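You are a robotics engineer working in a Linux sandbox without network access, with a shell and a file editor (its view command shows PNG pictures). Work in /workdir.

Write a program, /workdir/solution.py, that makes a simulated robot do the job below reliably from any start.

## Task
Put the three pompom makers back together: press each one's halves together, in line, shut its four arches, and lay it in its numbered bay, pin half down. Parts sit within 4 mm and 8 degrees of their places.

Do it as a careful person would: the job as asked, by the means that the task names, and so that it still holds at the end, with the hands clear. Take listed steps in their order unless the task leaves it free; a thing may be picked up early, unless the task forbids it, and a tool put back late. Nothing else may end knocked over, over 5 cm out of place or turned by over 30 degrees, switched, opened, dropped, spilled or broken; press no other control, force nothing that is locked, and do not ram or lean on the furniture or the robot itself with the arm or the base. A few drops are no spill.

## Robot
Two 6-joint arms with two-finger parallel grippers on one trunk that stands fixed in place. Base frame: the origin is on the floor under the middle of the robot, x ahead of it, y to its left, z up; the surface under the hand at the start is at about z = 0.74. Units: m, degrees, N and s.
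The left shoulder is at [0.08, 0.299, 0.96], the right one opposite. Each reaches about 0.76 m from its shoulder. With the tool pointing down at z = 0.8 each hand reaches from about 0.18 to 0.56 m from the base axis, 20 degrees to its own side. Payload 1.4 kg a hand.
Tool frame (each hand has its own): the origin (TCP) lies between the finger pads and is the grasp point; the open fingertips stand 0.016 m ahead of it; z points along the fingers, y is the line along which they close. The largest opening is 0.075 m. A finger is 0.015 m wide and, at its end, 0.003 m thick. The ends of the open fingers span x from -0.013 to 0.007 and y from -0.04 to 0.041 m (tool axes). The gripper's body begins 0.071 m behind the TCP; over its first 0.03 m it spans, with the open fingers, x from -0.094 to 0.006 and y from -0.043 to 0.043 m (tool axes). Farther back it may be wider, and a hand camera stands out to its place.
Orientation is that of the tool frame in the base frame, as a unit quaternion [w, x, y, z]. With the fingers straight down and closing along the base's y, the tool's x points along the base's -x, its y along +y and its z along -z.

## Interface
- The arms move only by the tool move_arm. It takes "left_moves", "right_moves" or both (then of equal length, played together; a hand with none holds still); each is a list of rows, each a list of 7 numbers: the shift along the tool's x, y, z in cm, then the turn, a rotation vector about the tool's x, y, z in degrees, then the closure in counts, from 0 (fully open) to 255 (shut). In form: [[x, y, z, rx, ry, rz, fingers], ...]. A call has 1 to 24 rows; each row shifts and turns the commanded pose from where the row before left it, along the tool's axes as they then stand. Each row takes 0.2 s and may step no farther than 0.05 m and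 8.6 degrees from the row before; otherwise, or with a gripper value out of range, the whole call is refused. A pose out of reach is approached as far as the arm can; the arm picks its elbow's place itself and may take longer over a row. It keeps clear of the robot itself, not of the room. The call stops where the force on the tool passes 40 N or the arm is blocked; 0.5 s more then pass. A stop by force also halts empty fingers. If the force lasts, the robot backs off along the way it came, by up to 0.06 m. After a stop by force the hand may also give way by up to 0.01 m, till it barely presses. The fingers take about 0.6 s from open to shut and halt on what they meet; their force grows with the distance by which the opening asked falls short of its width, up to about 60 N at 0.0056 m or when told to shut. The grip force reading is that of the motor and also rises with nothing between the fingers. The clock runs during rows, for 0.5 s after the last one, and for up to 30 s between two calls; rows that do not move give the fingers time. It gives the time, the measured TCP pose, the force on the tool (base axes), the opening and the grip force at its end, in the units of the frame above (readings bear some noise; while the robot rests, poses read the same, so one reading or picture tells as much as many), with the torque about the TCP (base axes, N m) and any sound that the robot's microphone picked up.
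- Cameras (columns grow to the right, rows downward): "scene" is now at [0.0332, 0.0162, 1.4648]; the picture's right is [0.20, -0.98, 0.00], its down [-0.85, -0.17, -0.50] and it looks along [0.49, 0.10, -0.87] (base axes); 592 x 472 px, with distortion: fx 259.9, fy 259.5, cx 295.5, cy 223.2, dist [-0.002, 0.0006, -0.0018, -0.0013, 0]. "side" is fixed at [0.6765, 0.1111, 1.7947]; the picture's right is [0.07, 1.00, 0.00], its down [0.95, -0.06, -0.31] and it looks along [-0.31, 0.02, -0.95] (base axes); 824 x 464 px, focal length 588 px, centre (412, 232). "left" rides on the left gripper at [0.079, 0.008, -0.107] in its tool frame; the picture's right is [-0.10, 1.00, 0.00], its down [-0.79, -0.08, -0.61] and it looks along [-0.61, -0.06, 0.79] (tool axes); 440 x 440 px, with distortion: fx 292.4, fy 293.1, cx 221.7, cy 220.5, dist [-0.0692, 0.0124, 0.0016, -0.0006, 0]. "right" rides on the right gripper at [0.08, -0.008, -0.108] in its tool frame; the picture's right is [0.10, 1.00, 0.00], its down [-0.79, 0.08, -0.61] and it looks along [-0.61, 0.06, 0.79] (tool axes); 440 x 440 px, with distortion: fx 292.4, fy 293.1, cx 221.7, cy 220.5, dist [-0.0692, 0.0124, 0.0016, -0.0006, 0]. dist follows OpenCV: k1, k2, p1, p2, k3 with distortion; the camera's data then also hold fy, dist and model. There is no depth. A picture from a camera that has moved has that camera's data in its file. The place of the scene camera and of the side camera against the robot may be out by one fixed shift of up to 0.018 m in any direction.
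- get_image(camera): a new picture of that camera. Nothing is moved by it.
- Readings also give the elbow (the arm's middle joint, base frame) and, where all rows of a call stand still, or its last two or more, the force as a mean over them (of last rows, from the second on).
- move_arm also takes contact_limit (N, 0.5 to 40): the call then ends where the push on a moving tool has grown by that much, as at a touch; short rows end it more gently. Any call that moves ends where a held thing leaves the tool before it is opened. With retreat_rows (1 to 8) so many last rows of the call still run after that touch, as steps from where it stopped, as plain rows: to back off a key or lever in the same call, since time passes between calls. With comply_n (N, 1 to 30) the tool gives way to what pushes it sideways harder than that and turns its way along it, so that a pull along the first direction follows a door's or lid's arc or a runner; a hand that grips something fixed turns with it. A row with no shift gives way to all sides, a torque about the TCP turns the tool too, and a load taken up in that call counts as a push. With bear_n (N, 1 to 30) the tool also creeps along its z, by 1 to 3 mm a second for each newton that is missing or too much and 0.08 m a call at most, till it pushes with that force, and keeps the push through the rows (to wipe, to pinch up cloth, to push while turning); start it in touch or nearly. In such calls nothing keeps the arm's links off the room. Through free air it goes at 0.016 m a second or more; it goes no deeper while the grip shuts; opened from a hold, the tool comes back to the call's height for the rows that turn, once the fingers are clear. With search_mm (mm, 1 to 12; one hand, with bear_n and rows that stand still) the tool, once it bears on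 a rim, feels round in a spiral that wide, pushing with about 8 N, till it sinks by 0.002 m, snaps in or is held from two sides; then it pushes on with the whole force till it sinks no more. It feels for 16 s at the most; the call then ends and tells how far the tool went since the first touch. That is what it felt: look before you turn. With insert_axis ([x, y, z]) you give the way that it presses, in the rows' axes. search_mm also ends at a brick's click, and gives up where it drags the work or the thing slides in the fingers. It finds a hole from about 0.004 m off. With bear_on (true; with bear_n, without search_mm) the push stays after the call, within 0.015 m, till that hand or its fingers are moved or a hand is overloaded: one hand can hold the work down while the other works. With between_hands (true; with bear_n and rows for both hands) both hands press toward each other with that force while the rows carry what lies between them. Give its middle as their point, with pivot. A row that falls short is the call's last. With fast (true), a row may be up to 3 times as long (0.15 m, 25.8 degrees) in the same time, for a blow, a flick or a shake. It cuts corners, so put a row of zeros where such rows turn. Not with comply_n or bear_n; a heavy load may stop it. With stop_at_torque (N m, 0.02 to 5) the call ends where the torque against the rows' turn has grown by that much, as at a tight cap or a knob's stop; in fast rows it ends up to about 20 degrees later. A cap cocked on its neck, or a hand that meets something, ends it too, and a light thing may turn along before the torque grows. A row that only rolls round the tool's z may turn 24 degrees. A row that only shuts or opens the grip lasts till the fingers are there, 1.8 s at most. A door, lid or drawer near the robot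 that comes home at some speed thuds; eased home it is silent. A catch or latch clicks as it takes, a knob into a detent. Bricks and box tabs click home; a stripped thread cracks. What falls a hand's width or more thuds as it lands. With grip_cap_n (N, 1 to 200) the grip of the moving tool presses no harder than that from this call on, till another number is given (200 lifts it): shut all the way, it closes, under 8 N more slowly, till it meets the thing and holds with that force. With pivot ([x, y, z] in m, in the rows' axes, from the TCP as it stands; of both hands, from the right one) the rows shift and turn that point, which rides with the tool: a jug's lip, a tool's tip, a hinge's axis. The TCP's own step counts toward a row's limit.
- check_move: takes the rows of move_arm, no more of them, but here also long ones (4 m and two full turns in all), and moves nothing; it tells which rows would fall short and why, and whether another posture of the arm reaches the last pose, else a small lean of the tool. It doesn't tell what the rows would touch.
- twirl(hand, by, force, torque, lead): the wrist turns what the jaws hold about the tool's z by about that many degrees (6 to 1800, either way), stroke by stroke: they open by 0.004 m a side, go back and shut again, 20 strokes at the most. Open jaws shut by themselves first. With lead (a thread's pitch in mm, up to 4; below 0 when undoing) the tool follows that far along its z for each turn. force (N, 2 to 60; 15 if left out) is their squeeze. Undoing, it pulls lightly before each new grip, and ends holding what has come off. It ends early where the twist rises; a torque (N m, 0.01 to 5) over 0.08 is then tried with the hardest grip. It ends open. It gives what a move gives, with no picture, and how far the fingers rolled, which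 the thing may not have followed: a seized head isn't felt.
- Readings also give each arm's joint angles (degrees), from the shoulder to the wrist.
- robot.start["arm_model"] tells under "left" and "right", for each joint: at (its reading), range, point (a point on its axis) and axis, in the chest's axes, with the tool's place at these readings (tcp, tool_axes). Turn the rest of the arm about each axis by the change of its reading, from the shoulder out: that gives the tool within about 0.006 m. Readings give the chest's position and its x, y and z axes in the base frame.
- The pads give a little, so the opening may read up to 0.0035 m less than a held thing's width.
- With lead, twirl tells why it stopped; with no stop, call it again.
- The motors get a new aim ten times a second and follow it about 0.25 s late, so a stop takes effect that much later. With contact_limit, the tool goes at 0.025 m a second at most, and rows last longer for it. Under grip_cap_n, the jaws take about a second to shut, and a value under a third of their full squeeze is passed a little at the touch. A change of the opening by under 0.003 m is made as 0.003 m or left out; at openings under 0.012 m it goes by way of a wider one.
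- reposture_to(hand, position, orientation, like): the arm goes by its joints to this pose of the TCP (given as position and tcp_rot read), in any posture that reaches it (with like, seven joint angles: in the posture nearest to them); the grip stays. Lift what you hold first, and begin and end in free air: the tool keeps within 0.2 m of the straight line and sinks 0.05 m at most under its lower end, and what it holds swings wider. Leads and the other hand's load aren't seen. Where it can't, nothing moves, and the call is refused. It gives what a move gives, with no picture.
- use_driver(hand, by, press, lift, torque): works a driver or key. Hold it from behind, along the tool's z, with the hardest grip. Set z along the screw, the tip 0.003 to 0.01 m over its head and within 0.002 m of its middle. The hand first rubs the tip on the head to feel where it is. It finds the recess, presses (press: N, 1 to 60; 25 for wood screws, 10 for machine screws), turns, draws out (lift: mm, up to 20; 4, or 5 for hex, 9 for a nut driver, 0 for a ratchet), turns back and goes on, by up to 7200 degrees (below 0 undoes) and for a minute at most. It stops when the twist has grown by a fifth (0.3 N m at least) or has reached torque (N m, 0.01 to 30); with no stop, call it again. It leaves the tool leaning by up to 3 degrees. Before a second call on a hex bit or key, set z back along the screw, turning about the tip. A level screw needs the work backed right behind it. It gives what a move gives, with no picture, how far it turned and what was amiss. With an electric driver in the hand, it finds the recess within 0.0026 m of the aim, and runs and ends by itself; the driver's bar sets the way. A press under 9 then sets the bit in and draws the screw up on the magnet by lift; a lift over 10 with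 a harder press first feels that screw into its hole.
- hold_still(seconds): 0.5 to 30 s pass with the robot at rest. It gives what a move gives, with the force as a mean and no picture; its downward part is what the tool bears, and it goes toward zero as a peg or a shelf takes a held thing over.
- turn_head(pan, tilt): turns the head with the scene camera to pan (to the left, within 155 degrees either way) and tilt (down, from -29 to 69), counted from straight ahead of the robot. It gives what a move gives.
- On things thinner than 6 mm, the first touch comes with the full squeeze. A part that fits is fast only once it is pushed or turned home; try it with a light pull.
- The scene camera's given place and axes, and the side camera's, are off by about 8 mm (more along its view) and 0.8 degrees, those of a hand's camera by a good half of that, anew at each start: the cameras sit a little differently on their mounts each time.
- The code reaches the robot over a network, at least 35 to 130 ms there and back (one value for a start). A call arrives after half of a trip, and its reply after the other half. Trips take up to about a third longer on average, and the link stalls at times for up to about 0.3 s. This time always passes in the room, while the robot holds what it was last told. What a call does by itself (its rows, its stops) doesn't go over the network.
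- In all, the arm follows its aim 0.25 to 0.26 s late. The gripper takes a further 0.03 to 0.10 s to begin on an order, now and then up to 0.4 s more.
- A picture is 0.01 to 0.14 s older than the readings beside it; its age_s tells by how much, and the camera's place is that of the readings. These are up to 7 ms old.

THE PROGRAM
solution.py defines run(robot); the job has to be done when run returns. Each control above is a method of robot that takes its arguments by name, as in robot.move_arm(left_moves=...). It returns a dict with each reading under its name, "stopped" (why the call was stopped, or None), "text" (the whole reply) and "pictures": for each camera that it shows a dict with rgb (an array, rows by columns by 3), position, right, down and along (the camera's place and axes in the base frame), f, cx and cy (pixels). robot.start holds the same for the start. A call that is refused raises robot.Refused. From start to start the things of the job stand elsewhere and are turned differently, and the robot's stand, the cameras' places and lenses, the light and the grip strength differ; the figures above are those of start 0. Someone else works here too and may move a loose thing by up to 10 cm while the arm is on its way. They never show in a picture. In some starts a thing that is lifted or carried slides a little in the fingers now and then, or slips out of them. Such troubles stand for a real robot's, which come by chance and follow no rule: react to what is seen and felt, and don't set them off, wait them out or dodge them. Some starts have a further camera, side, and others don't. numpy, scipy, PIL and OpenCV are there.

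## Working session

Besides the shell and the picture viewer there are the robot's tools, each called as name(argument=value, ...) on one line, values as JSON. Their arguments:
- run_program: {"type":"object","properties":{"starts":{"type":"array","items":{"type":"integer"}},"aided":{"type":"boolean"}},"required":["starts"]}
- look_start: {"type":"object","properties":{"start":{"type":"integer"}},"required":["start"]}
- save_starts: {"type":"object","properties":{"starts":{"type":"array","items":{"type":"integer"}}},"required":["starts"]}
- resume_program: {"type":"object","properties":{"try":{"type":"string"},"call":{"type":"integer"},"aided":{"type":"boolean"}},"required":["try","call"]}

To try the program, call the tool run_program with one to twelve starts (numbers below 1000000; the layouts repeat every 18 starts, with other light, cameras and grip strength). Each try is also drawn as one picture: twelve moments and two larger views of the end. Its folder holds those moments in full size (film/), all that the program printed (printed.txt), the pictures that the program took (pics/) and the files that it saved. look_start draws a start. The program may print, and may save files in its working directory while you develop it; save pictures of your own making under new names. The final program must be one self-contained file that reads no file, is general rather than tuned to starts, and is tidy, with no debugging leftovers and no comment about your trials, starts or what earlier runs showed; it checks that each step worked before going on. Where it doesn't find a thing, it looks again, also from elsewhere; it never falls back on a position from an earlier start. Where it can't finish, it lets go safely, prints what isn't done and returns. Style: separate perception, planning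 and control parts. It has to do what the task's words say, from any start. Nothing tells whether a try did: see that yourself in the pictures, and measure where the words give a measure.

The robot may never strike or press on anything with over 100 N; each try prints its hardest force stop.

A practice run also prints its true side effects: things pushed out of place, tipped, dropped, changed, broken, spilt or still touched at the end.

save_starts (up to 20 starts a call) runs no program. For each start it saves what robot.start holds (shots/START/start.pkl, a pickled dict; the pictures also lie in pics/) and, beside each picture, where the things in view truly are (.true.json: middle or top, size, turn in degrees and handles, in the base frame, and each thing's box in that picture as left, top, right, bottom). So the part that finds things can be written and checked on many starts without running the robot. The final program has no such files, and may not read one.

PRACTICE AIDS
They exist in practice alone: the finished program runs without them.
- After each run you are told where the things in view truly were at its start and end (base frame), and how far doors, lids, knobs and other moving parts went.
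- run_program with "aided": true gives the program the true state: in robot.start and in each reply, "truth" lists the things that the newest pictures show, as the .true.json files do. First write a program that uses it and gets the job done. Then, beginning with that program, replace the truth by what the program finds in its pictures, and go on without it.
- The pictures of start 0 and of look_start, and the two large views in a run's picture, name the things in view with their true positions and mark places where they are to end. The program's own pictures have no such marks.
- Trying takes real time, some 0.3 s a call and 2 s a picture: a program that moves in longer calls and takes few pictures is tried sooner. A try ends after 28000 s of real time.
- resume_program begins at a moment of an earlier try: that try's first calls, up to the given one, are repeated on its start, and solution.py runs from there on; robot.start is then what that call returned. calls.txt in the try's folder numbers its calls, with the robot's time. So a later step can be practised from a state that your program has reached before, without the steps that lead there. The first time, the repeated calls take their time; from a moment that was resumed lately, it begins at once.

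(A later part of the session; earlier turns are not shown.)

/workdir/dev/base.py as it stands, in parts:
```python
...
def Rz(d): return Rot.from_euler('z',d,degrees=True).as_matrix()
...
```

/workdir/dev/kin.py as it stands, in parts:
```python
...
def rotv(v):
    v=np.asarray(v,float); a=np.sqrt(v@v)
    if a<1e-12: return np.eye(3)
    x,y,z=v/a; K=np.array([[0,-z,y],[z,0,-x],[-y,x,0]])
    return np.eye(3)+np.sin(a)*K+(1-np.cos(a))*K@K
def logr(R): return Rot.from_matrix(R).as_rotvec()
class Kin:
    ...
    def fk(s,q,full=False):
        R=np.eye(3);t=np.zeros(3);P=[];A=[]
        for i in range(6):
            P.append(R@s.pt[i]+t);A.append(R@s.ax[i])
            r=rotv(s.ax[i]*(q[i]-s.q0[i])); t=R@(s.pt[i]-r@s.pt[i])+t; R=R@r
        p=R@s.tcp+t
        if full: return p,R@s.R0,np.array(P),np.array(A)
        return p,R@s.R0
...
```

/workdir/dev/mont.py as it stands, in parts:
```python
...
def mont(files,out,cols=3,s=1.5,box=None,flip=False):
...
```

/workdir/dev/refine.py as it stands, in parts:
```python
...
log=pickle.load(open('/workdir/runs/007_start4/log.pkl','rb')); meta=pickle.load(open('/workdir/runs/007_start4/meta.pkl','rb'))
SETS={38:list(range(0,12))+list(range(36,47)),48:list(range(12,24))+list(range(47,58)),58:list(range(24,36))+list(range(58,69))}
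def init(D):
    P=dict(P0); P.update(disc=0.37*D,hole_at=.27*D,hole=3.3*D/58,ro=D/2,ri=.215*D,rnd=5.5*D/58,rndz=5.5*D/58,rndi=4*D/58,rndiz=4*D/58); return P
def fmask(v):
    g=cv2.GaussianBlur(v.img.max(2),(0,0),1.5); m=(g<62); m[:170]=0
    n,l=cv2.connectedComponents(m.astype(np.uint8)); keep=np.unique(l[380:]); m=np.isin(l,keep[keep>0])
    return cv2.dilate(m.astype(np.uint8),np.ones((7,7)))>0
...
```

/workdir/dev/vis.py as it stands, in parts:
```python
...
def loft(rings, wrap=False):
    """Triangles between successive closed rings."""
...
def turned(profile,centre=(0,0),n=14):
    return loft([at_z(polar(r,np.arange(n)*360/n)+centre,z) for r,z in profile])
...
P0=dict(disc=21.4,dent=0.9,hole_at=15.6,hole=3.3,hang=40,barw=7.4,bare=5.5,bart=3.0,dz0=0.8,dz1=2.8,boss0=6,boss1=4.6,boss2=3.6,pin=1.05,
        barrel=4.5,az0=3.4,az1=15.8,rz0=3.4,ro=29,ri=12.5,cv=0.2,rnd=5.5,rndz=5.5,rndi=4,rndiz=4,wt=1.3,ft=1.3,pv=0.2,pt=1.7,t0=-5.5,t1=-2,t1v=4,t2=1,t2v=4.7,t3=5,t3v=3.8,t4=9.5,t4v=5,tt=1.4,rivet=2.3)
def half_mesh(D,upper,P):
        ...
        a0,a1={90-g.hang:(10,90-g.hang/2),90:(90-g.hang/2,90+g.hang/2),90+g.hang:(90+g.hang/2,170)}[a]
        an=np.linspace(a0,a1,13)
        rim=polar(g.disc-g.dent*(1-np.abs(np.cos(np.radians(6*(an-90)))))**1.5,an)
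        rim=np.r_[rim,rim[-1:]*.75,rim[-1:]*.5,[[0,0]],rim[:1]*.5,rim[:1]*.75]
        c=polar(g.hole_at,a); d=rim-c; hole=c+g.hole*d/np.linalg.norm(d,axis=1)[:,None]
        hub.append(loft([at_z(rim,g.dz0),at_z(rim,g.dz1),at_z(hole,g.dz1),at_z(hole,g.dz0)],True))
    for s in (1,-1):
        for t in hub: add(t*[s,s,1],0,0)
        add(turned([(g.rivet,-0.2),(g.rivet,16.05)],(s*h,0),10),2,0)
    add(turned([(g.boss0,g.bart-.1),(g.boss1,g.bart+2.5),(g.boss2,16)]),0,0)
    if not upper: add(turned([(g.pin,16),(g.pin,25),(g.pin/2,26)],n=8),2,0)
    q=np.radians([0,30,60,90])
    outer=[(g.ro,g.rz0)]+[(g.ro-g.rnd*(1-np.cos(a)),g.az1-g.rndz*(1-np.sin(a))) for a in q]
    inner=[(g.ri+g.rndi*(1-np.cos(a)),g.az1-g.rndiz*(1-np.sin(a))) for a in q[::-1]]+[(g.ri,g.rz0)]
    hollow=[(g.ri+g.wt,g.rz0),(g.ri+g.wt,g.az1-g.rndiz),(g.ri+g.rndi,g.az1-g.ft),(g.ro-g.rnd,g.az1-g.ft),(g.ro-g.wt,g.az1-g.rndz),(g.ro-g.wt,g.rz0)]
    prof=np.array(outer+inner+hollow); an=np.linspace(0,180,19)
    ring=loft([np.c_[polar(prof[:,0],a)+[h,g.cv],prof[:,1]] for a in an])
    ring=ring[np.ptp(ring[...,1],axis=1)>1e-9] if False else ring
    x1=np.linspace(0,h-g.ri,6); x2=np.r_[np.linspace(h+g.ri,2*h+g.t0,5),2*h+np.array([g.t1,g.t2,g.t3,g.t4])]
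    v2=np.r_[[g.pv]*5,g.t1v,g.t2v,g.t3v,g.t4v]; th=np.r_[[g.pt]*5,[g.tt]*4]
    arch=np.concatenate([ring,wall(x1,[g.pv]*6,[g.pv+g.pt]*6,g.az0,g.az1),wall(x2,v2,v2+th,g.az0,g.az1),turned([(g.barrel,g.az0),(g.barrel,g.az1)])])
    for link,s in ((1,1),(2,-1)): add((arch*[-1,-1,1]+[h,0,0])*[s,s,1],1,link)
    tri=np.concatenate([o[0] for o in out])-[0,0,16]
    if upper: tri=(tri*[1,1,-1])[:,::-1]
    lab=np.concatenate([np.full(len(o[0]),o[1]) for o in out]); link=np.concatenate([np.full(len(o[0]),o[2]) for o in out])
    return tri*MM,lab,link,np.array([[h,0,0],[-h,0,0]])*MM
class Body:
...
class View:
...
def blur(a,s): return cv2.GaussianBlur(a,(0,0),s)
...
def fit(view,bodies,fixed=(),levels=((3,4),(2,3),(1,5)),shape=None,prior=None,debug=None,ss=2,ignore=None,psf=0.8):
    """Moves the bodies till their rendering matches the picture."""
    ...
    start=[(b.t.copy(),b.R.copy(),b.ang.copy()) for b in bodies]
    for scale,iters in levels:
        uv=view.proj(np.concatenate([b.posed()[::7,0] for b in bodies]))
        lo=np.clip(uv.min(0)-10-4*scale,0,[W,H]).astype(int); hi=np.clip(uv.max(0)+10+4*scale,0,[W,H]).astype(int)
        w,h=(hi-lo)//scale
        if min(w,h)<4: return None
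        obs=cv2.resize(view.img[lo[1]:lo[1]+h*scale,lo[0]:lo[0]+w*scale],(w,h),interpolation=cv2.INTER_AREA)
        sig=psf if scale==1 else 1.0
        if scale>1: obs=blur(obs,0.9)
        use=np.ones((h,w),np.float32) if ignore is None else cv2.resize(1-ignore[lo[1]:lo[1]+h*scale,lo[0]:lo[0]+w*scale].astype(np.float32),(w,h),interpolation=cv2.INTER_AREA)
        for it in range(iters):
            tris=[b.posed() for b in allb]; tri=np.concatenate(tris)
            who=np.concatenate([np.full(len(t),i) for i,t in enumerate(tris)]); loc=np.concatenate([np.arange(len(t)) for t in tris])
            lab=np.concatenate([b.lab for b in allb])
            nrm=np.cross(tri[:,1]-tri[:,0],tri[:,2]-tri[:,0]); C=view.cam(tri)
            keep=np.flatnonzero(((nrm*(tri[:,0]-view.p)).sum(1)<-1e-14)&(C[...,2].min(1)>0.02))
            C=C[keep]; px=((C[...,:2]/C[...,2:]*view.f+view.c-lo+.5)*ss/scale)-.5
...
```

View /workdir/tmp/a.png

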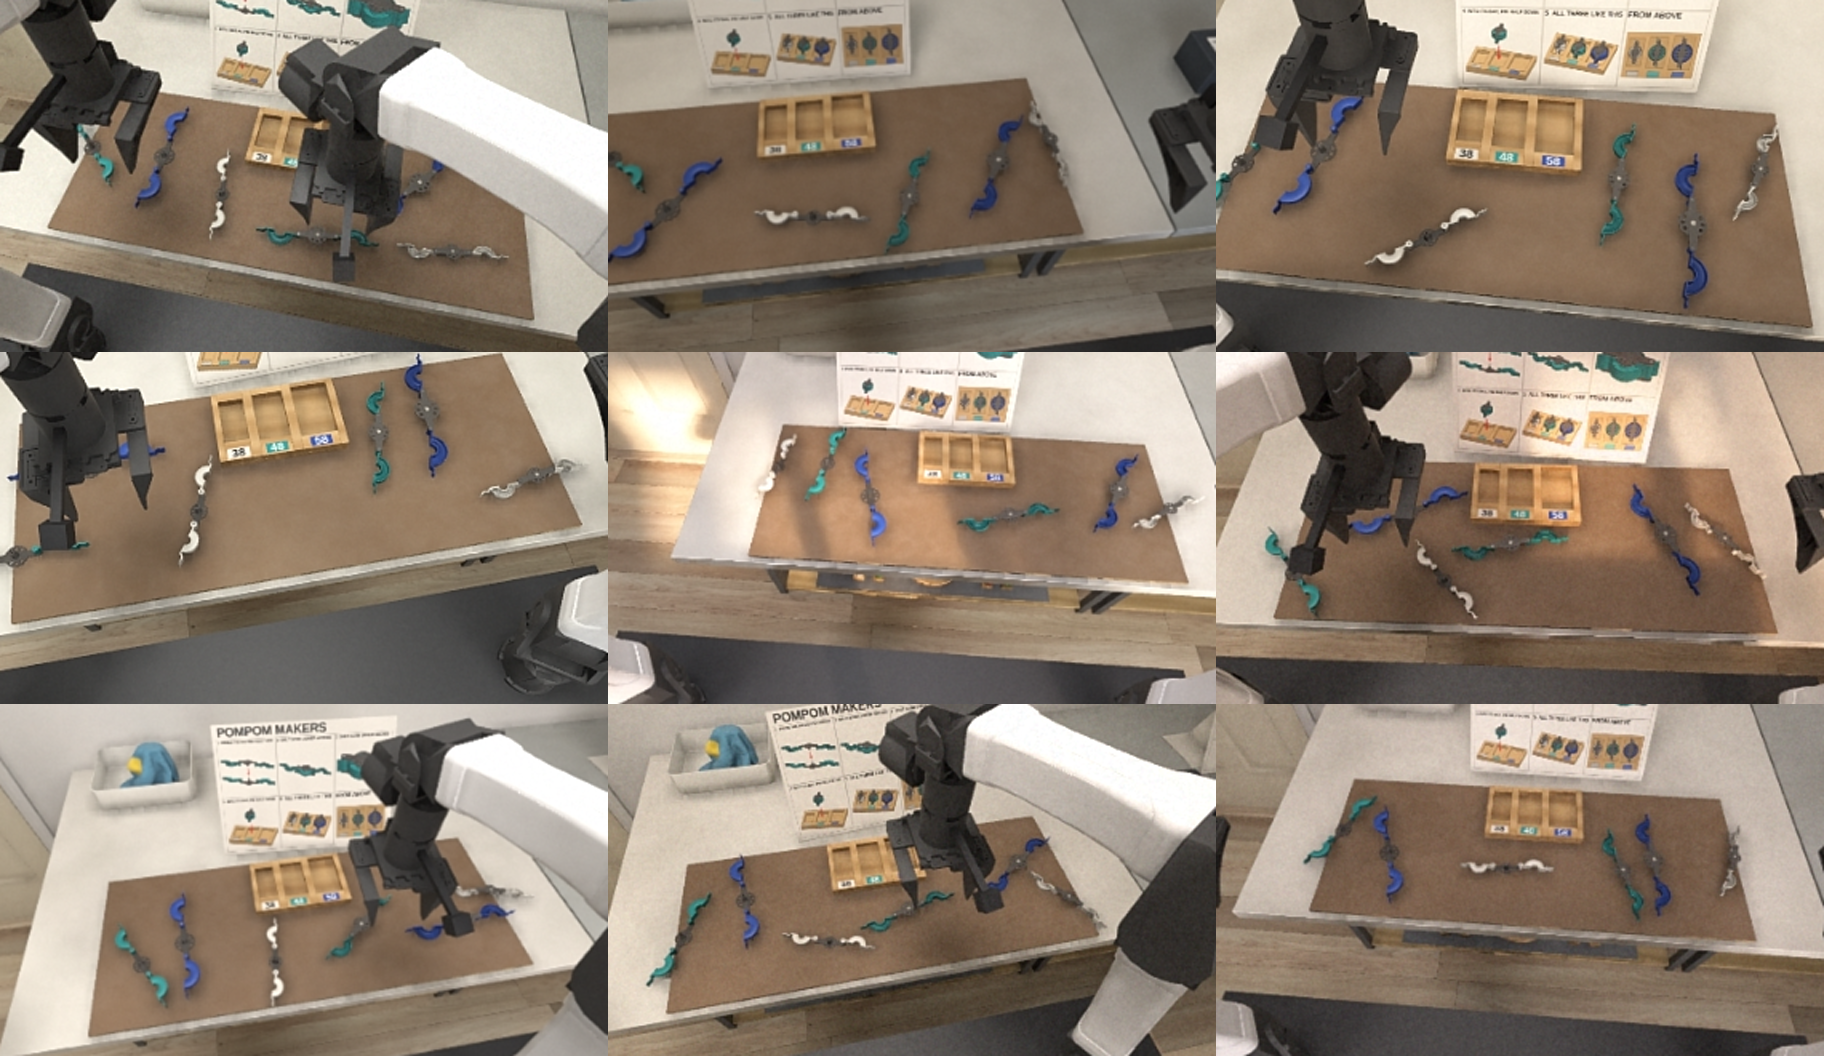

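```bash
cd /workdir; cat > dev/calib.py <<'E'
import sys,time; sys.path.insert(0,'/workdir/dev')
from refine import *
from kin import *
from scipy.optimize import least_squares
def joints(n,side):
    while side+'_joint angles' not in log[n][2]: n-=1
    return np.radians(np.array(log[n][2][side+'_joint angles'])[Kin.IDX]),n
def prevq(n,side):
    return joints(n-1,side)[0]
def gather(side,bad=()):
    out=[]
    for D in SETS:
        P,f=pickle.load(open(f'/workdir/tmp/fit{D}.pkl','rb'))
        for i,(R,t,a) in f.items():
            n,s,th=meta[i]
            if s!=side: continue
            v=View(log[n][2]['pictures'][side]); q,m=joints(n,side)
            c=np.array(th['centre']); c[2]=0.749 if th['name']=='socket half' else 0.765
            out.append(dict(i=i,D=D,q=q,qp=prevq(m,side),v=v,R=R,t=t,a=a,c=c,Rt=Rz(th['yaw']),good=i not in bad))
    return out
def torque(K,q):
    p,R,P,A=K.fk(q,True)
    pts=[(P[1]+P[2])/2,P[2],(P[2]+P[3])/2,P[3],P[4],p-R[:,2]*0.12+R[:,0]*0.0]; m=[0.5,0.8,0.4,0.4,0.4,0.9]; first=[2,2,3,3,4,6]
    tau=np.zeros(6)
    for x,mm,f in zip(pts,m,first):
        for j in range(f): tau[j]+=A[j]@np.cross(x-P[j],[0,0,-9.81*mm])
    return tau
def truecam(K,x,o):
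    q=o['q']; p0,R0=K.fk(q); Rc=R0.T@o['v'].R; pc=R0.T@(o['v'].p-p0)
    tau=torque(K,q)
    p,R=K.fk(q+x[:6]+x[12:18]*tau+x[18:24]*np.sign(q-o['qp']))
    return p+R@(pc+x[6:9]),R@rotv(x[9:12])@Rc
def resid(K,x,o):
    p,R=truecam(K,x,o); M=R@o['v'].R.T
    return np.r_[(p+M@(o['t']-o['v'].p)-o['c'])*1000,np.degrees(logr(M@o['R']@o['Rt'].T))]
def solve(side,obs,sag=0.005,bl=1e-6):
    K=Kin(log[0][2],side); sg=np.r_[[0.05]*6,[0.005]*3,[0.01]*3,[sag]*6,[bl]*6]
    f=lambda z: np.r_[np.concatenate([resid(K,z*sg,o) for o in obs if o['good']]),z]
    r=least_squares(f,np.zeros(24),loss='cauchy',f_scale=2); return K,r.x*sg,r.cost
if __name__=='__main__':
  for side,bad in (('left',(3,5,8,9,11,22,29,2)),('right',(59,60,62,38,46,48,49,57,68))):
    obs=gather(side,bad)
    for sag,bl in ((1e-6,1e-6),(0.01,1e-6),(0.01,0.01)):
        K,x,c=solve(side,obs,sag,bl); print(side,sag,bl,c,np.degrees(x[:6]),x[6:9]*1000,np.degrees(x[9:12]),np.degrees(x[12:18]),np.degrees(x[18:]))
        print(np.median(np.abs([resid(K,x,o) for o in obs if o['good']]),0))
    for o in obs: print(o['i'],o['good'],resid(K,x,o).round(1))
E
export OMP_NUM_THREADS=1 OPENBLAS_NUM_THREADS=1; time python dev/calib.py
```

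```text
left 1e-06 1e-06 140.70123926196993 [-0.0382 -1.3088  2.1752 -2.7962 -0.2714 -1.9783] [-0.5155 -0.9189 -0.3416] [-0.3437  0.7459  0.0735] [ 0.  0.  0. -0.  0.  0.] [-0.  0. -0.  0. -0.  0.]
[0.7902 1.2631 1.9205 0.8413 1.3099 0.3379]
left 0.01 1e-06 106.79282225989193 [ 0.0757 -3.1471  2.395  -3.5543 -0.0888 -1.9105] [-0.2287 -1.0338 -1.3609] [-0.3627  0.8811  0.0761] [ 0.      0.2295  0.0947  0.0904  0.652  -0.0062] [-0.  0. -0.  0. -0.  0.]
[0.6446 1.2382 0.9015 0.7441 1.4954 0.3788]
left 0.01 0.01 105.66045438708213 [ 0.0546 -3.0082  2.1933 -3.5204 -0.1105 -1.9373] [-0.1448 -1.0415 -1.4375] [-0.3842  0.8262  0.0782] [-0.      0.2171  0.14    0.1043  0.5419 -0.0021] [-0.0528  0.0364 -0.0182 -0.0095 -0.0488  0.1411]
[0.6781 1.2966 0.8997 0.7483 1.5148 0.3391]
0 True [ 0.9  1.4  1.3  0.4  1.7 -0.2]
1 True [1.7 1.7 1.  0.5 1.7 0.6]
2 False [ 5.  -2.  -2.6 -2.7  1.9  0.8]
3 False [ 24.  -30.   -5.1   5.5 -13.3   6.3]
4 True [ 0.7  1.4 -1.4  0.8 -0.9 -0.4]
5 False [10.3  2.1 -6.5 -1.2 -3.4 -2.6]
6 True [-0.3  2.3  2.6 -0.3  1.3  0. ]
7 True [ 0.7  1.8  0.8  0.6 -0.5  0. ]
8 False [ 1.2  1.3  9.5  7.9 -1.6  6.8]
9 False [ 7.7 12.  -5.9 -0.5  0.1 -1.5]
10 True [ 0.3  3.8  0.3 -2.4  2.7  0.3]
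11 False [-0.4 -1.2 -2.8 -3.5 -1.1  1.8]
12 True [-0.5 -0.3 -0.8  1.   0.6 -0.1]
13 True [ 0.8 -2.1 -4.7  0.3 -1.4 -0.2]
14 True [ 0.1 -1.3 -0.3  0.7  2.   0.5]
15 True [-1.5 -0.4  0.5  1.5  0.8  0.6]
16 True [ 0.9 -2.1 -4.4  0.1 -0.7 -0.7]
17 True [-0.8 -1.   0.5  3.5 -2.8 -0.2]
18 True [ 1.5 -0.2 -0.3 -1.   1.8 -0.3]
19 True [ 1.  -1.8 -1.3  1.7 -1.1 -0.1]
20 True [-0.3 -1.4 -1.   1.7 -1.4  0.5]
21 True [-0.9 -1.1 -0.2  1.1 -1.3  0.5]
22 False [-0.9 -0.5 -3.   0.1 -3.   0.5]
23 True [-0.3 -1.2 -2.7 -0.7 -2.3 -0.8]
24 True [-0.9  1.3  1.4  0.6  0.5 -0.4]
25 True [ 0.3  0.   0.7  3.1 -3.2 -0.1]
26 True [ 1.1 -1.2 -0.2  0.3  2.3  0.7]
27 True [ 0.8 -0.8  0.8  0.5  2.   0.5]
28 True [ 0.6 -0.1 -3.6 -1.9 -0.9 -1.1]
29 False [ 7.  -0.4 -4.9 -5.3  3.1 -2.9]
30 True [ 0.5  0.   2.6 -0.5  2.1 -0. ]
31 True [-0.2 -0.4  1.4  1.  -1.3 -0.3]
32 True [ 0.7  1.  -0.5  0.9 -1.6  0.6]
33 True [ 0.4  1.9 -1.3  0.  -1.3 -0.2]
34 True [ 0.4  2.  -0.  -1.1  3.1  0. ]
35 True [ 0.3  1.6  0.6 -0.6  3.  -1.1]
right 1e-06 1e-06 296.295518651984 [ 0.5109 -1.2293  3.9803 -6.4774  0.595   0.0919] [5.8613 1.1983 0.3254] [-0.6081 -3.5375 -0.0527] [ 0.  0.  0. -0.  0. -0.] [ 0.  0. -0.  0.  0.  0.]
[2.144  5.9976 1.9417 2.1907 1.4721 0.7345]
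right 0.01 1e-06 272.9882869477794 [-0.3361 -3.9874  3.9717 -8.1753 -1.0025 -0.6107] [-0.725   3.6119 -3.7823] [-0.3701 -2.01   -0.1364] [-0.      0.2355  0.4442 -1.7177  0.759  -0.0007] [-0.  0. -0.  0.  0.  0.]
[0.9866 6.7485 0.969  1.959  1.1605 0.6678]
right 0.01 0.01 271.1484896379852 [-0.1923 -3.4988  2.7533 -8.1879 -0.831  -0.5031] [-0.7898  3.0218 -3.7581] [-0.3774 -1.932  -0.1173] [ 0.      0.1681  0.7614 -1.3138  0.7226 -0.0011] [ 0.0224  0.0921 -0.0301  0.0603  0.0685 -0.0156]
[1.0624 6.714  0.8673 2.2001 1.1736 0.6975]
36 True [ 0.4  4.7 -0.2 -2.3 -1.1 -1.3]
37 True [ 3.3  8.5 -1.1  0.4 -2.6 -1.3]
38 False [29.7 13.7 19.9  0.9  0.5  1.2]
39 True [0.  6.6 0.6 1.7 1.1 0.3]
40 True [ 0.2  2.4 -3.6  1.7 -1.1 -1.3]
41 True [ 0.8  5.1  0.7 -4.8  0.5 -1. ]
42 True [ 1.4  7.1 -0.5 -2.2  0.9 -0.5]
43 True [-0.8  6.9  0.6 -0.5 -0.3 -0.2]
44 True [ 0.1  7.8  0.4 -1.  -0.7  0.7]
45 True [-0.1  5.5 -0.9 -5.3 -2.7  0.6]
46 False [-8.4 17.  46.7 25.5 -5.3 17.9]
47 True [  8.  -13.1   1.5  -2.6  -5.2   0.2]
48 False [20.5 47.6 -7.5 19.5  3.4  1.4]
49 False [15.4 26.8 15.8 17.  -8.5 -0.5]
50 True [  8.1 -12.6   0.1  -0.4  -1.1   0.2]
51 True [  7.3 -13.8   0.8   0.5   1.3   0.6]
52 True [  9.4 -12.7  -0.7  -1.1   2.8  -0.8]
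53 True [  7.2 -11.4   0.8   1.9   3.9   0.5]
54 True [  5.3 -13.2   2.7   3.9   6.    2. ]
55 True [  4.7 -12.8   2.1   3.9   6.4   2.2]
56 True [  8.5 -12.6   0.6   2.2   4.   -0.7]
57 False [-8.8 -9.5 11.8 13.3  5.2 19.7]
58 True [-1.2 -1.6  1.2 -2.7  1.2 -0.4]
59 False [ -3.9  -2.6  19.    8.3 -17.2  -2.9]
60 False [ 24.6   8.1   9.9  -4.3 -16.7  -1.3]
61 True [ 0.9 -0.9 -1.6 -5.1 -1.   0.5]
62 False [-1.3 -0.3  0.2  0.9  2.   2.7]
63 True [ 0.8 -0.9 -3.1 -0.5  3.  -0.4]
64 True [ 0.3  1.8 -1.5  3.6  1.5  1. ]
65 True [-1.6 -0.8 -1.   4.3  0.3  3.8]
66 True [-0.1  0.6 -1.1  4.8  0.9  4.5]
67 True [-0.9  0.1  0.1  1.8  0.5  1. ]
68 False [-0.5  0.2 -1.   6.2 -0.1  2.1]
real	0m40.890s
user	0m40.830s
sys	0m0.200s
```

```bash
cd /workdir; python - <<'E'
import sys; sys.path.insert(0,'dev')
from refine import *
for i in (36,41,46,47,50,56,58,68):
    n,s,t=meta[i]
    print(i,t['centre'],t['yaw'],t['size'],[(x['centre'],x['yaw'],x['tilt']) for x in log[n][2].get('truth',[]) if x['name']=='socket half' and x['size']==t['size']])
print([ (x['name'],x['centre'],x.get('yaw')) for x in log[0][2]['truth'] if 'half' in x['name']])
E
cat runs/007_start4/printed.txt | tail -5; ls runs/007_start4
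```

```text
36 [0.39, -0.426, 0.757] 7.0 [0.069, 0.028, 0.016] [([0.39, -0.426, 0.757], 7.0, 0)]
41 [0.39, -0.426, 0.757] 7.0 [0.069, 0.028, 0.016] [([0.39, -0.426, 0.757], 7.0, 0)]
46 [0.39, -0.426, 0.757] 7.0 [0.069, 0.028, 0.016] [([0.39, -0.426, 0.757], 7.0, 0)]
47 [0.333, -0.047, 0.757] 69.0 [0.079, 0.035, 0.016] [([0.333, -0.047, 0.757], 69.0, 0)]
50 [0.333, -0.047, 0.757] 69.0 [0.079, 0.035, 0.016] [([0.333, -0.047, 0.757], 69.0, 0)]
56 [0.333, -0.047, 0.757] 69.0 [0.079, 0.035, 0.016] [([0.333, -0.047, 0.757], 69.0, 0)]
58 [0.427, -0.31, 0.757] -158.0 [0.089, 0.043, 0.016] [([0.427, -0.31, 0.757], -158.0, 0)]
68 [0.427, -0.31, 0.757] -158.0 [0.089, 0.043, 0.016] [([0.427, -0.31, 0.757], -158.0, 0)]
[('pin half', [0.334, 0.143, 0.762], -43.0), ('pin half', [0.415, 0.343, 0.762], 136.0), ('pin half', [0.351, 0.241, 0.762], 126.0), ('socket half', [0.39, -0.426, 0.757], 7.0), ('socket half', [0.333, -0.047, 0.757], 69.0), ('socket half', [0.427, -0.31, 0.757], -158.0)]
left_joint angles: [-37.8, 3.5, 0.0, 107.8, 67.9, 88.6, -8.3]
left_elbow: [0.0889, 0.3
right cmd [ 0.4711 -0.1466  0.9424] err mm [ -0.6737  -2.1522 -12.9502] rot err [-0.4017  1.1615 -0.3094] F [-3.8, -0.6, -2.6] gap 0.075 None t 312.8 []
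right cmd [ 0.25 -0.45  0.95] err mm [ 1.3  0.9 -4.4] rot err [ 0.4133 -0.2295 -0.1583] F [-3.2, 2.4, -1.3] gap 0.075 None t 315.3 []
75
calls.txt
film
film.png
log.pkl
meta.pkl
pics
printed.txt
solution.py
```

```bash
cd /workdir; python - <<'E'
import re
s=open('dev/calib.py').read()
s=s.replace("x[18:24]*np.sign(q-o['qp'])","x[18:24]*(q-QM)").replace("def gather","QM=np.radians([0,20,90,60,90,0])\ndef gather").replace("((1e-6,1e-6),(0.01,1e-6),(0.01,0.01))","((1e-6,0.03),(0.01,0.03))").replace("np.degrees(x[18:]))","x[18:])")
open('dev/calib.py','w').write(s)
E
export OMP_NUM_THREADS=1 OPENBLAS_NUM_THREADS=1; time python dev/calib.py
```

```text
left 1e-06 0.03 89.09350077289491 [ 0.0999 -2.1022  3.2089 -3.617   0.0781 -1.7375] [-1.1586 -0.2555  0.8246] [-0.1688  0.8136  0.0684] [ 0. -0.  0.  0. -0.  0.] [ 0.0153  0.0183 -0.0113 -0.0163 -0.0032  0.0063]
[0.676  0.558  0.8375 0.6787 1.4597 0.4178]
left 0.01 0.03 88.06591067791224 [ 0.1156 -1.0603  3.2129 -3.6732  0.1002 -1.7219] [-1.1309 -0.2028  0.3571] [-0.157   0.8807  0.0679] [-0.     -0.1586  0.0466  0.4327  0.0684  0.0001] [ 0.0155  0.0335 -0.0138 -0.0099 -0.0004  0.0066]
[0.6212 0.5689 0.8175 0.6662 1.5204 0.4335]
0 True [-0.7 -0.5  0.4  0.4  1.3 -0.6]
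1 True [ 0.5 -0.   0.7  0.5  1.7  0.4]
2 False [ 4.2 -3.9 -3.7 -2.6  2.4  0.6]
3 False [ 22.4 -31.4  -8.8   5.9 -12.4   5.9]
4 True [ 0.2 -0.4 -1.1  0.5 -1.2 -0.6]
5 False [ 9.5 -0.1 -7.1 -1.3 -3.2 -3. ]
6 True [-0.9  1.4  2.5 -0.5  1.   0.4]
7 True [-0.4  0.6  0.6  0.4 -0.9  0.1]
8 False [ 0.4 -0.7 10.2  7.4 -2.1  6.5]
9 False [ 7.7  8.8 -4.1 -1.1 -0.8 -2.2]
10 True [-0.5  1.2  1.  -2.3  2.5 -0.2]
11 False [-1.3 -3.  -2.9 -3.3 -1.   1.4]
12 True [-0.3  0.7 -0.1  1.2  0.4 -0.4]
13 True [ 0.6 -1.3 -3.7  0.5 -1.5 -0.1]
14 True [-0.1 -0.1  0.2  0.8  2.2  0.7]
15 True [-1.8  0.8  1.1  1.5  1.2  0.9]
16 True [ 1.1 -1.  -3.1  0.2 -1.  -0.7]
17 True [-1.   0.1 -0.1  3.3 -2.5  0.2]
18 True [ 0.7  1.3 -0.7 -1.   1.4  0.2]
19 True [ 0.4 -0.5 -0.7  1.7 -1.5  0.3]
20 True [-0.4 -0.4 -0.6  1.6 -1.5  0.7]
21 True [-1.3 -0.3 -0.4  1.1 -1.2  0.4]
22 False [-1.1  1.3 -1.6  0.1 -3.6  1.3]
23 True [-0.4 -0.1 -0.9 -0.7 -3.2 -0.5]
24 True [-1.1 -0.1  1.   0.6  0.1 -0.7]
25 True [ 0.3 -0.7  0.4  3.2 -3.2 -0.2]
26 True [ 1.3 -1.5 -1.   0.4  2.6  0.7]
27 True [ 1.1 -0.9  0.2  0.5  2.6  0.6]
28 True [ 1.1 -0.6 -3.6 -1.9 -1.2 -1.3]
29 False [ 7.3 -0.8 -6.1 -5.3  3.6 -3. ]
30 True [ 0.2  0.3  1.9 -0.6  1.7  0.3]
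31 True [-0.3 -0.5  0.8  0.9 -1.6 -0.1]
32 True [ 1.1  0.3 -0.8  0.7 -1.8  0.4]
33 True [ 0.9  0.8 -1.  -0.1 -1.4 -0.6]
34 True [ 0.7  0.7  0.4 -0.7  3.  -0.4]
35 True [ 0.6  1.1  1.2 -0.2  2.7 -1.4]
right 1e-06 0.03 166.56764267755335 [-0.522  -3.6072  5.07   -6.3304 -1.4556 -0.8902] [-0.0138  3.6277  5.4954] [-0.3859 -2.0772 -0.1208] [ 0. -0. -0. -0. -0.  0.] [ 0.0486  0.0413 -0.0032  0.009   0.0094  0.001 ]
[0.5689 0.8067 1.0195 2.222  1.5079 1.8936]
right 0.01 0.03 165.4453523330409 [-0.4882 -4.9594  6.7103 -6.3248 -1.3889 -0.7979] [0.0153 3.6226 5.5211] [-0.4003 -2.0484 -0.1154] [-0.      0.2008 -0.4266 -0.031   0.135  -0.0174] [ 0.0484  0.0176 -0.0039  0.0052  0.0095  0.0012]
[0.4155 0.7728 1.0527 2.2366 1.4924 1.9576]
36 True [-0.3  0.2 -0.3 -1.8 -1.5 -2.1]
37 True [ 5.4  1.7 -1.3  0.7 -2.9 -2.3]
38 False [30.4  7.4 16.9  1.6  0.7 -0.1]
39 True [-0.1  1.7  0.6  2.1  0.7 -0.3]
40 True [ 0.6 -3.3 -2.2  2.2 -1.6 -2.8]
41 True [-0.2  0.1  1.3 -4.1 -0.1 -3.1]
42 True [ 0.1  1.2 -1.2 -1.5  0.6 -1.8]
43 True [ 0.   0.4  0.3 -0.2 -0.2 -0.7]
44 True [-0.   0.4  1.  -1.1 -0.2  0.6]
45 True [-0.  -0.5 -0.9 -5.  -3.2 -0.4]
46 False [-5.7 10.4 45.7 25.8 -5.5 17.3]
47 True [-0.1 -1.5  1.1 -1.9 -5.2  2.5]
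48 False [12.1 61.7 -7.3 19.7  3.9  3.4]
49 False [ 6.1 39.7 12.6 17.2 -7.4  1.3]
50 True [-0.4 -0.1  0.3  0.2 -0.9  2.7]
51 True [-0.3 -1.2  2.4  1.1  1.6  2.3]
52 True [ 0.5 -1.4 -0.1 -0.2  3.2  0.3]
53 True [-1.1 -0.8  0.1  2.4  4.4  2.2]
54 True [-1.4 -0.7  2.7  3.8  6.4  4.6]
55 True [-1.3  0.2  3.   3.8  6.6  5. ]
56 True [-0.3 -0.6  0.7  3.   4.1  1.1]
57 False [-15.    3.8  10.8  13.4   5.8  22.2]
58 True [ 0.3 -1.3  0.7 -2.2  0.9 -0.2]
59 False [  0.2  -2.6  18.4   8.7 -17.2  -3. ]
60 False [ 26.1   8.8   5.5  -3.8 -16.   -1.5]
61 True [ 2.4  0.2 -1.8 -4.5 -1.2  0.8]
62 False [1.1 0.1 1.5 1.6 1.8 2.3]
63 True [ 1.8 -0.5 -2.3  0.5  2.6 -1.6]
64 True [ 1.2  1.3 -2.1  4.4  1.5  0.5]
65 True [ 1.  -1.3 -1.4  4.5  0.5  4.2]
66 True [ 1.9 -1.  -0.4  4.7  1.4  5.2]
67 True [ 1.  -0.1  0.   2.3  0.1  0.9]
68 False [ 3.7  0.4 -2.4  6.5  0.   2.5]
real	0m24.814s
user	0m24.783s
sys	0m0.152s
```

```bash
cd /workdir; cat > dev/reinit.py <<'E'
import sys,time; sys.path.insert(0,'/workdir/dev')
from calib import *
res={38:{},48:{},58:{}}
for side,bad in (('left',(3,5,8,9,11,22,29,2)),('right',(59,60,62,38,46,48,49,57,68))):
    obs=gather(side,bad); K,x,c=solve(side,obs,1e-6,0.03)
    for o in obs:
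        p,R=truecam(K,x,o); M=R@o['v'].R.T
        res[o['D']][o['i']]=(M.T@o['Rt'],o['v'].p+M.T@(o['c']-p),np.radians([169,169]))
for D in res: pickle.dump((init(D),res[D]),open(f'/workdir/tmp/init{D}.pkl','wb'))
E
export OMP_NUM_THREADS=1 OPENBLAS_NUM_THREADS=1; python dev/reinit.py; cat > tmp/t.py <<'E'
import sys; sys.path.insert(0,'/workdir/dev')
from refine import *
D=58; P,f=pickle.load(open(f'/workdir/tmp/init{D}.pkl','rb')); ims=[]
for i in (59,60,62,65):
    n,side,t=meta[i]; v=View(log[n][2]['pictures'][side]); b=Body(half_mesh(D,t['name']=='socket half',P),*f[i]); dbg={}
    r=fit(v,[b],debug=dbg,levels=((2,4),(1,10)),ignore=fmask(v),prior=[np.r_[[.002]*3,[.01]*3,.1,.1]])
    ims+=[np.clip(x*1.6,0,255).astype(np.uint8)[...,::-1] for x in (dbg['obs'],dbg['pred'])]
mont(ims,'tmp/a.png',2,2)
E
python tmp/t.py
```

```text
(no output)
```

View /workdir/tmp/a.png

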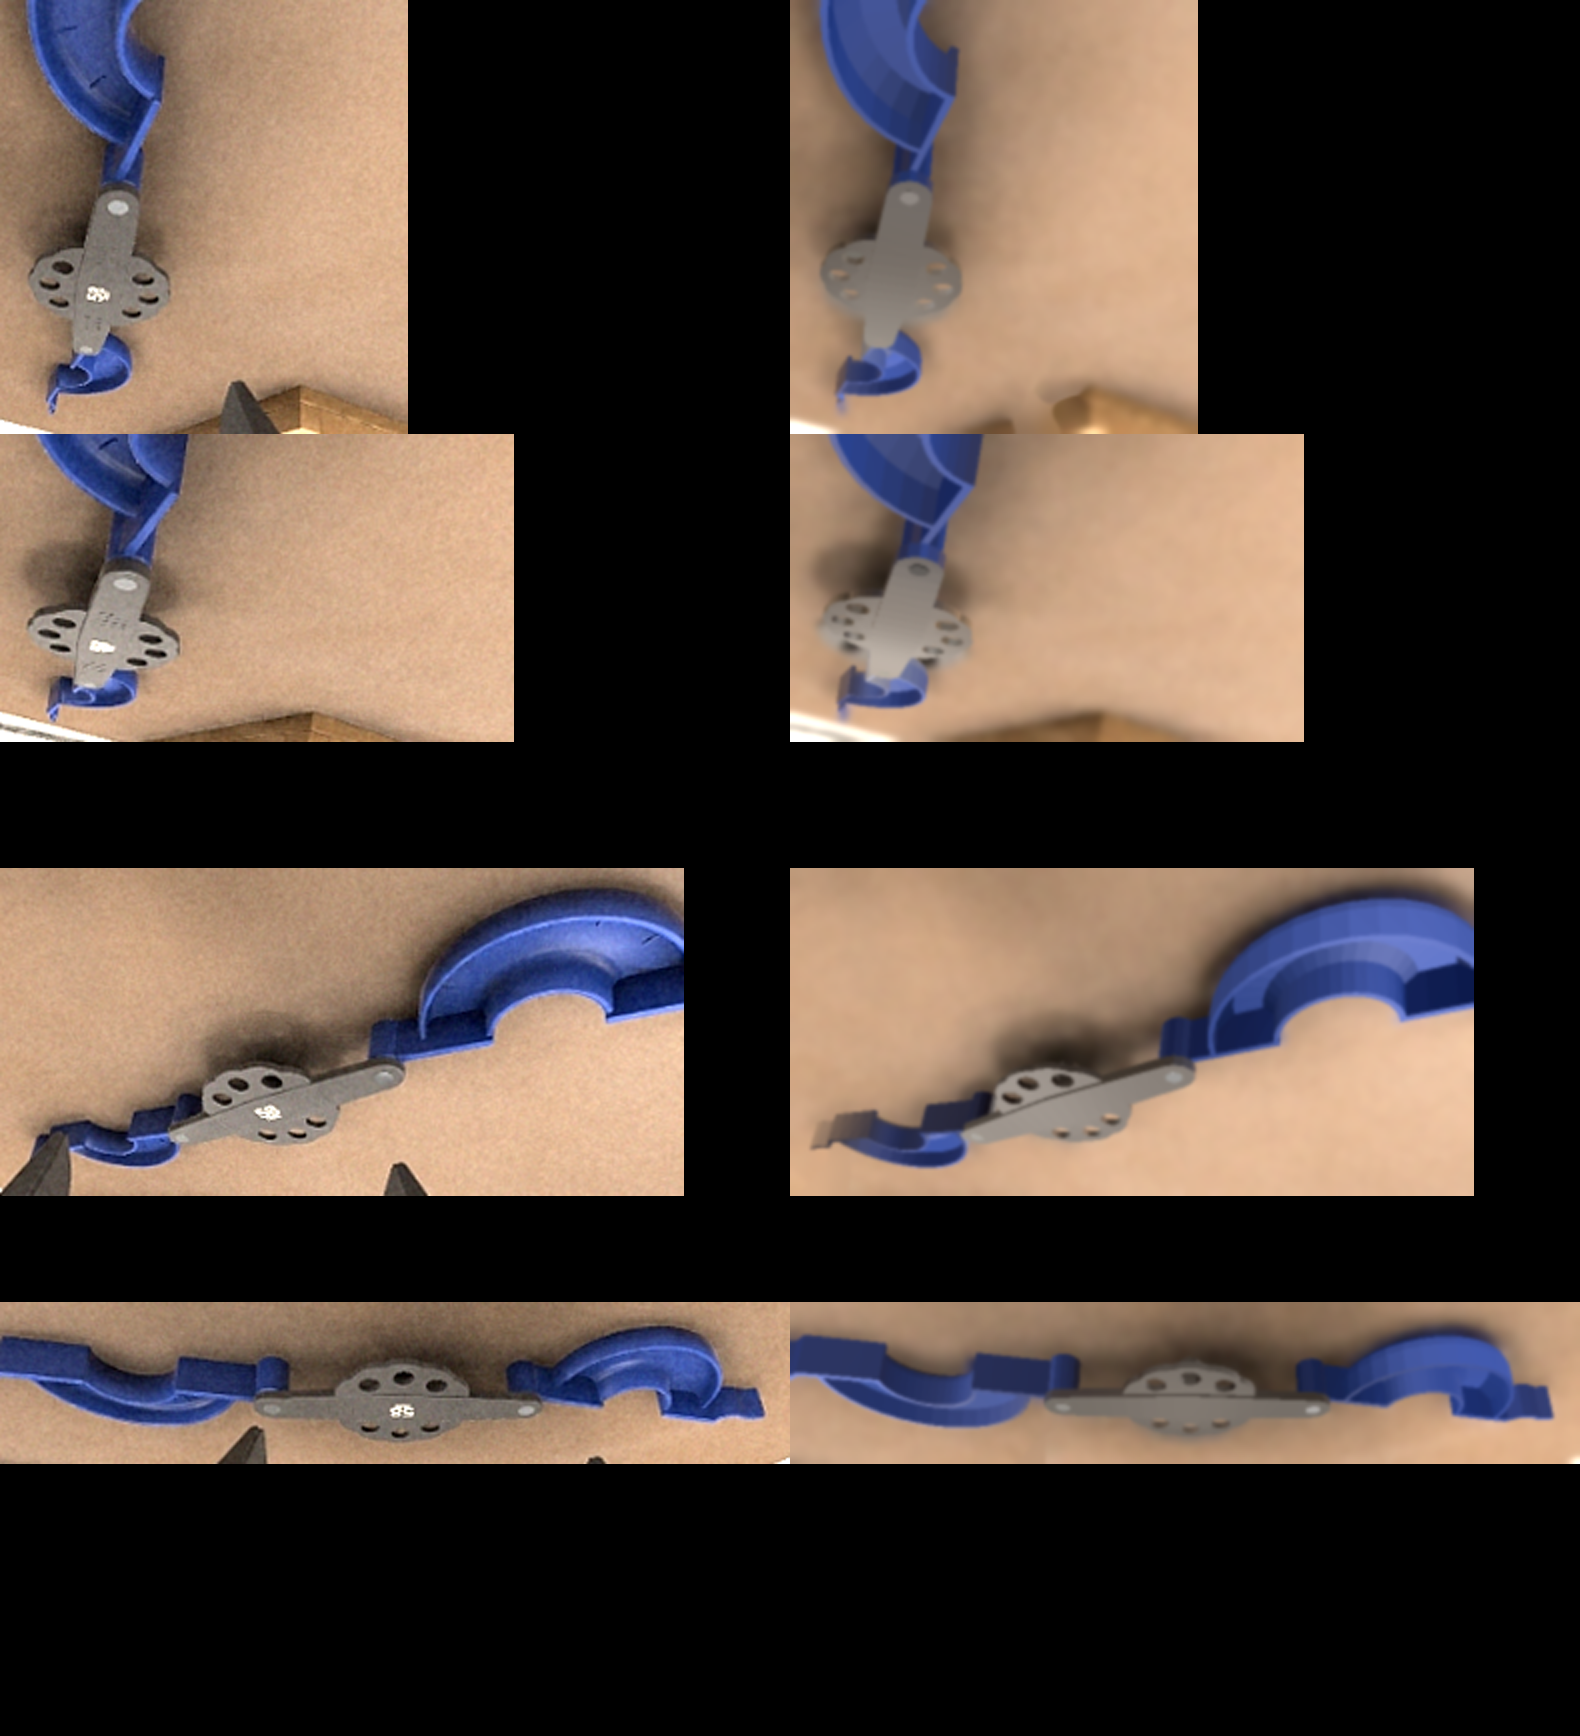

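```bash
cd /workdir; python - <<'E'
s=open('dev/vis.py').read()
a=s.index("    q=np.radians([0,30,60,90])"); b=s.index("    ring=loft([np.c_")
s=s[:a]+"""    q=np.radians(np.linspace(0,180,11)); sq=lambda c: np.sign(c)*np.abs(c.round(9))**(g.sq/10)
    u=lambda w,top: np.c_[(g.ro+g.ri)/2+w*sq(np.cos(q)),g.rz0+(top-g.rz0)*sq(np.sin(q))]
    prof=np.r_[u((g.ro-g.ri)/2,g.rz1),u((g.ro-g.ri)/2-g.wt,g.rz1-g.ft)[::-1]]; an=np.linspace(0,180,17)
"""+s[b:]
s=s.replace("    ring=ring[np.ptp(ring[...,1],axis=1)>1e-9] if False else ring\n","")
s=s.replace("    if not upper: add(","    add(turned([(g.mark,-.05),(g.mark,.1)],n=8),3,0)\n    if not upper: add(")
s=s.replace("rnd=5.5,rndz=5.5,rndi=4,rndiz=4,","sq=5,rz1=15.8,mark=3.5,pin1=26,rivz=16.05,")
s=s.replace("(g.pin,25),(g.pin/2,26)","(g.pin,g.pin1-1),(g.pin/2,g.pin1)").replace("(g.rivet,16.05)","(g.rivet,g.rivz)")
s=s.replace("        if scale>1: obs=blur(obs,0.9)","        obs=blur(obs,0.9 if scale>1 else 0.55)")
open('dev/vis.py','w').write(s)
s=open('dev/refine.py').read()
s=s.replace(",rnd=5.5*D/58,rndz=5.5*D/58,rndi=4*D/58,rndiz=4*D/58","")
open('dev/refine.py','w').write(s)
E
cat > dev/shape.py <<'E'
import sys; sys.path.insert(0,'/workdir/dev')
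from refine import *
D=int(sys.argv[1]); src=sys.argv[2]; P,f=pickle.load(open(f'/workdir/tmp/{src}{D}.pkl','rb'))
P1=init(D); P={k:P.get(k,P1[k]) for k in P1}; names=[k for k in P if k not in ('mark',)]
views={i:View(log[meta[i][0]][2]['pictures'][meta[i][1]]) for i in f}; masks={i:fmask(views[i]) for i in f}
for rnd in range(int(sys.argv[3])):
    mesh={u:half_mesh(D,u,P) for u in (0,1)}
    sh={u:[mesh[u][0]+(half_mesh(D,u,{**P,k:P[k]+.05})[0]-mesh[u][0])*20 for k in names] for u in (0,1)}
    H=np.zeros((len(names),)*2); g=np.zeros(len(names)); sc=[]
    for i in f:
        u=int(meta[i][2]['name']=='socket half'); b=Body(mesh[u],*f[i]); dbg={}
        pr=[np.r_[[.002]*3,[.01]*3,.1,.1]] if rnd==0 and src=='init' else None
        r=fit(views[i],[b],levels=((2,4),(1,6)) if pr else ((1,4),),ignore=masks[i],prior=pr)
        if r is None: continue
        r=fit(views[i],[b],levels=((1,1),),ignore=masks[i],debug=dbg,shape=sh[u],prior=pr); f[i]=(b.R,b.t,b.ang); sc.append(r[0])
        h,gg=dbg['H'],dbg['g']; A=np.linalg.solve(h[:8,:8]+np.eye(8)*100,h[:8,8:]); H+=h[8:,8:]-h[8:,:8]@A; g+=gg[8:]-A.T@gg[:8]
    x=np.array([P[k]-P1[k] for k in names])
    d=np.linalg.solve(H+np.eye(len(names))*4,g-x*2)*1.3; d=np.clip(d,-.7,.7)
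    for k,e in zip(names,d): P[k]+=e
    print(rnd,np.mean(sc).round(4),np.abs(d).max().round(2),flush=True)
    pickle.dump((P,f),open(f'/workdir/tmp/fit{D}.pkl','wb'))
print(D,{k:round(float(v),2) for k,v in P.items()}); print(np.round(sc,3))
E
export OMP_NUM_THREADS=1 OPENBLAS_NUM_THREADS=1; time ( (python dev/shape.py 38 init 8 > tmp/o38.txt; python dev/shape.py 48 init 8 > tmp/o48.txt) & python dev/shape.py 58 init 12; wait); cat tmp/o38.txt tmp/o48.txt
```

```text
0 0.0876 0.7
1 0.082 0.65
2 0.0795 0.56
3 0.0775 0.44
4 0.0762 0.36
5 0.075 0.36
6 0.0734 0.39
7 0.0716 0.39
8 0.0702 0.38
9 0.069 0.27
10 0.0683 0.16
11 0.0681 0.15
58 {'disc': 21.56, 'dent': 1.03, 'hole_at': 14.93, 'hole': 3.2, 'hang': 39.75, 'barw': 7.87, 'bare': 5.23, 'bart': 3.03, 'dz0': 0.37, 'dz1': 2.66, 'boss0': 6.37, 'boss1': 5.08, 'boss2': 3.57, 'pin': 1.72, 'barrel': 4.98, 'az0': 3.85, 'az1': 15.43, 'rz0': 8.16, 'ro': 29.64, 'ri': 11.52, 'cv': 0.49, 'sq': 4.23, 'rz1': 16.2, 'mark': 3.5, 'pin1': 25.37, 'rivz': 16.04, 'wt': 2.2, 'ft': 0.93, 'pv': 0.57, 'pt': 2.34, 't0': -6.62, 't1': -3.18, 't1v': 5.14, 't2': 1.59, 't2v': 5.35, 't3': 4.56, 't3v': 4.57, 't4': 9.87, 't4v': 6.98, 'tt': 1.63, 'rivet': 2.0}
[0.048 0.047 0.056 0.058 0.046 0.075 0.051 0.059 0.069 0.081 0.058 0.066 0.063 0.074 0.079 0.081 0.095 0.075 0.071 0.081 0.087 0.066 0.081]
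0 0.0905 0.7
1 0.0823 0.7
2 0.0771 0.68
3 0.0736 0.39
4 0.0719 0.38
5 0.0708 0.49
6 0.0691 0.68
7 0.0673 0.62
38 {'disc': 14.26, 'dent': 0.66, 'hole_at': 9.78, 'hole': 2.17, 'hang': 39.95, 'barw': 5.16, 'bare': 5.2, 'bart': 2.88, 'dz0': 0.48, 'dz1': 2.52, 'boss0': 6.3, 'boss1': 4.99, 'boss2': 3.7, 'pin': 1.31, 'barrel': 4.89, 'az0': 3.76, 'az1': 15.43, 'rz0': 7.66, 'ro': 19.67, 'ri': 7.44, 'cv': 0.55, 'sq': 4.03, 'rz1': 15.85, 'mark': 3.5, 'pin1': 25.47, 'rivz': 16.0, 'wt': 2.24, 'ft': 0.66, 'pv': 0.63, 'pt': 2.32, 't0': -6.37, 't1': -3.56, 't1v': 4.81, 't2': -0.28, 't2v': 5.52, 't3': 5.42, 't3v': 4.68, 't4': 9.94, 't4v': 6.67, 'tt': 1.77, 'rivet': 1.87}
[0.04  0.041 0.055 0.057 0.044 0.053 0.04  0.048 0.052 0.065 0.043 0.05  0.082 0.109 0.089 0.09  0.096 0.094 0.077 0.079 0.078 0.086 0.08 ]
0 0.0936 0.7
1 0.0856 0.7
2 0.0817 0.59
3 0.0795 0.49
4 0.0778 0.45
5 0.0764 0.44
6 0.0747 0.47
7 0.0732 0.41
48 {'disc': 17.81, 'dent': 0.81, 'hole_at': 12.4, 'hole': 2.72, 'hang': 39.72, 'barw': 6.4, 'bare': 5.23, 'bart': 2.84, 'dz0': 0.29, 'dz1': 2.54, 'boss0': 6.42, 'boss1': 4.96, 'boss2': 3.65, 'pin': 1.38, 'barrel': 4.92, 'az0': 3.8, 'az1': 15.38, 'rz0': 7.65, 'ro': 24.66, 'ri': 9.57, 'cv': 0.51, 'sq': 4.91, 'rz1': 15.9, 'mark': 3.5, 'pin1': 25.42, 'rivz': 16.43, 'wt': 2.09, 'ft': -0.04, 'pv': 0.64, 'pt': 2.28, 't0': -6.7, 't1': -3.64, 't1v': 4.86, 't2': 0.05, 't2v': 5.42, 't3': 4.57, 't3v': 4.58, 't4': 10.06, 't4v': 6.85, 'tt': 1.66, 'rivet': 1.99}
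[0.047 0.047 0.059 0.069 0.049 0.064 0.048 0.058 0.067 0.072 0.061 0.069 0.071 0.084 0.128 0.082 0.102 0.079 0.087 0.087 0.086 0.082 0.086]
real	1m27.595s
user	2m37.953s
sys	0m6.483s
```

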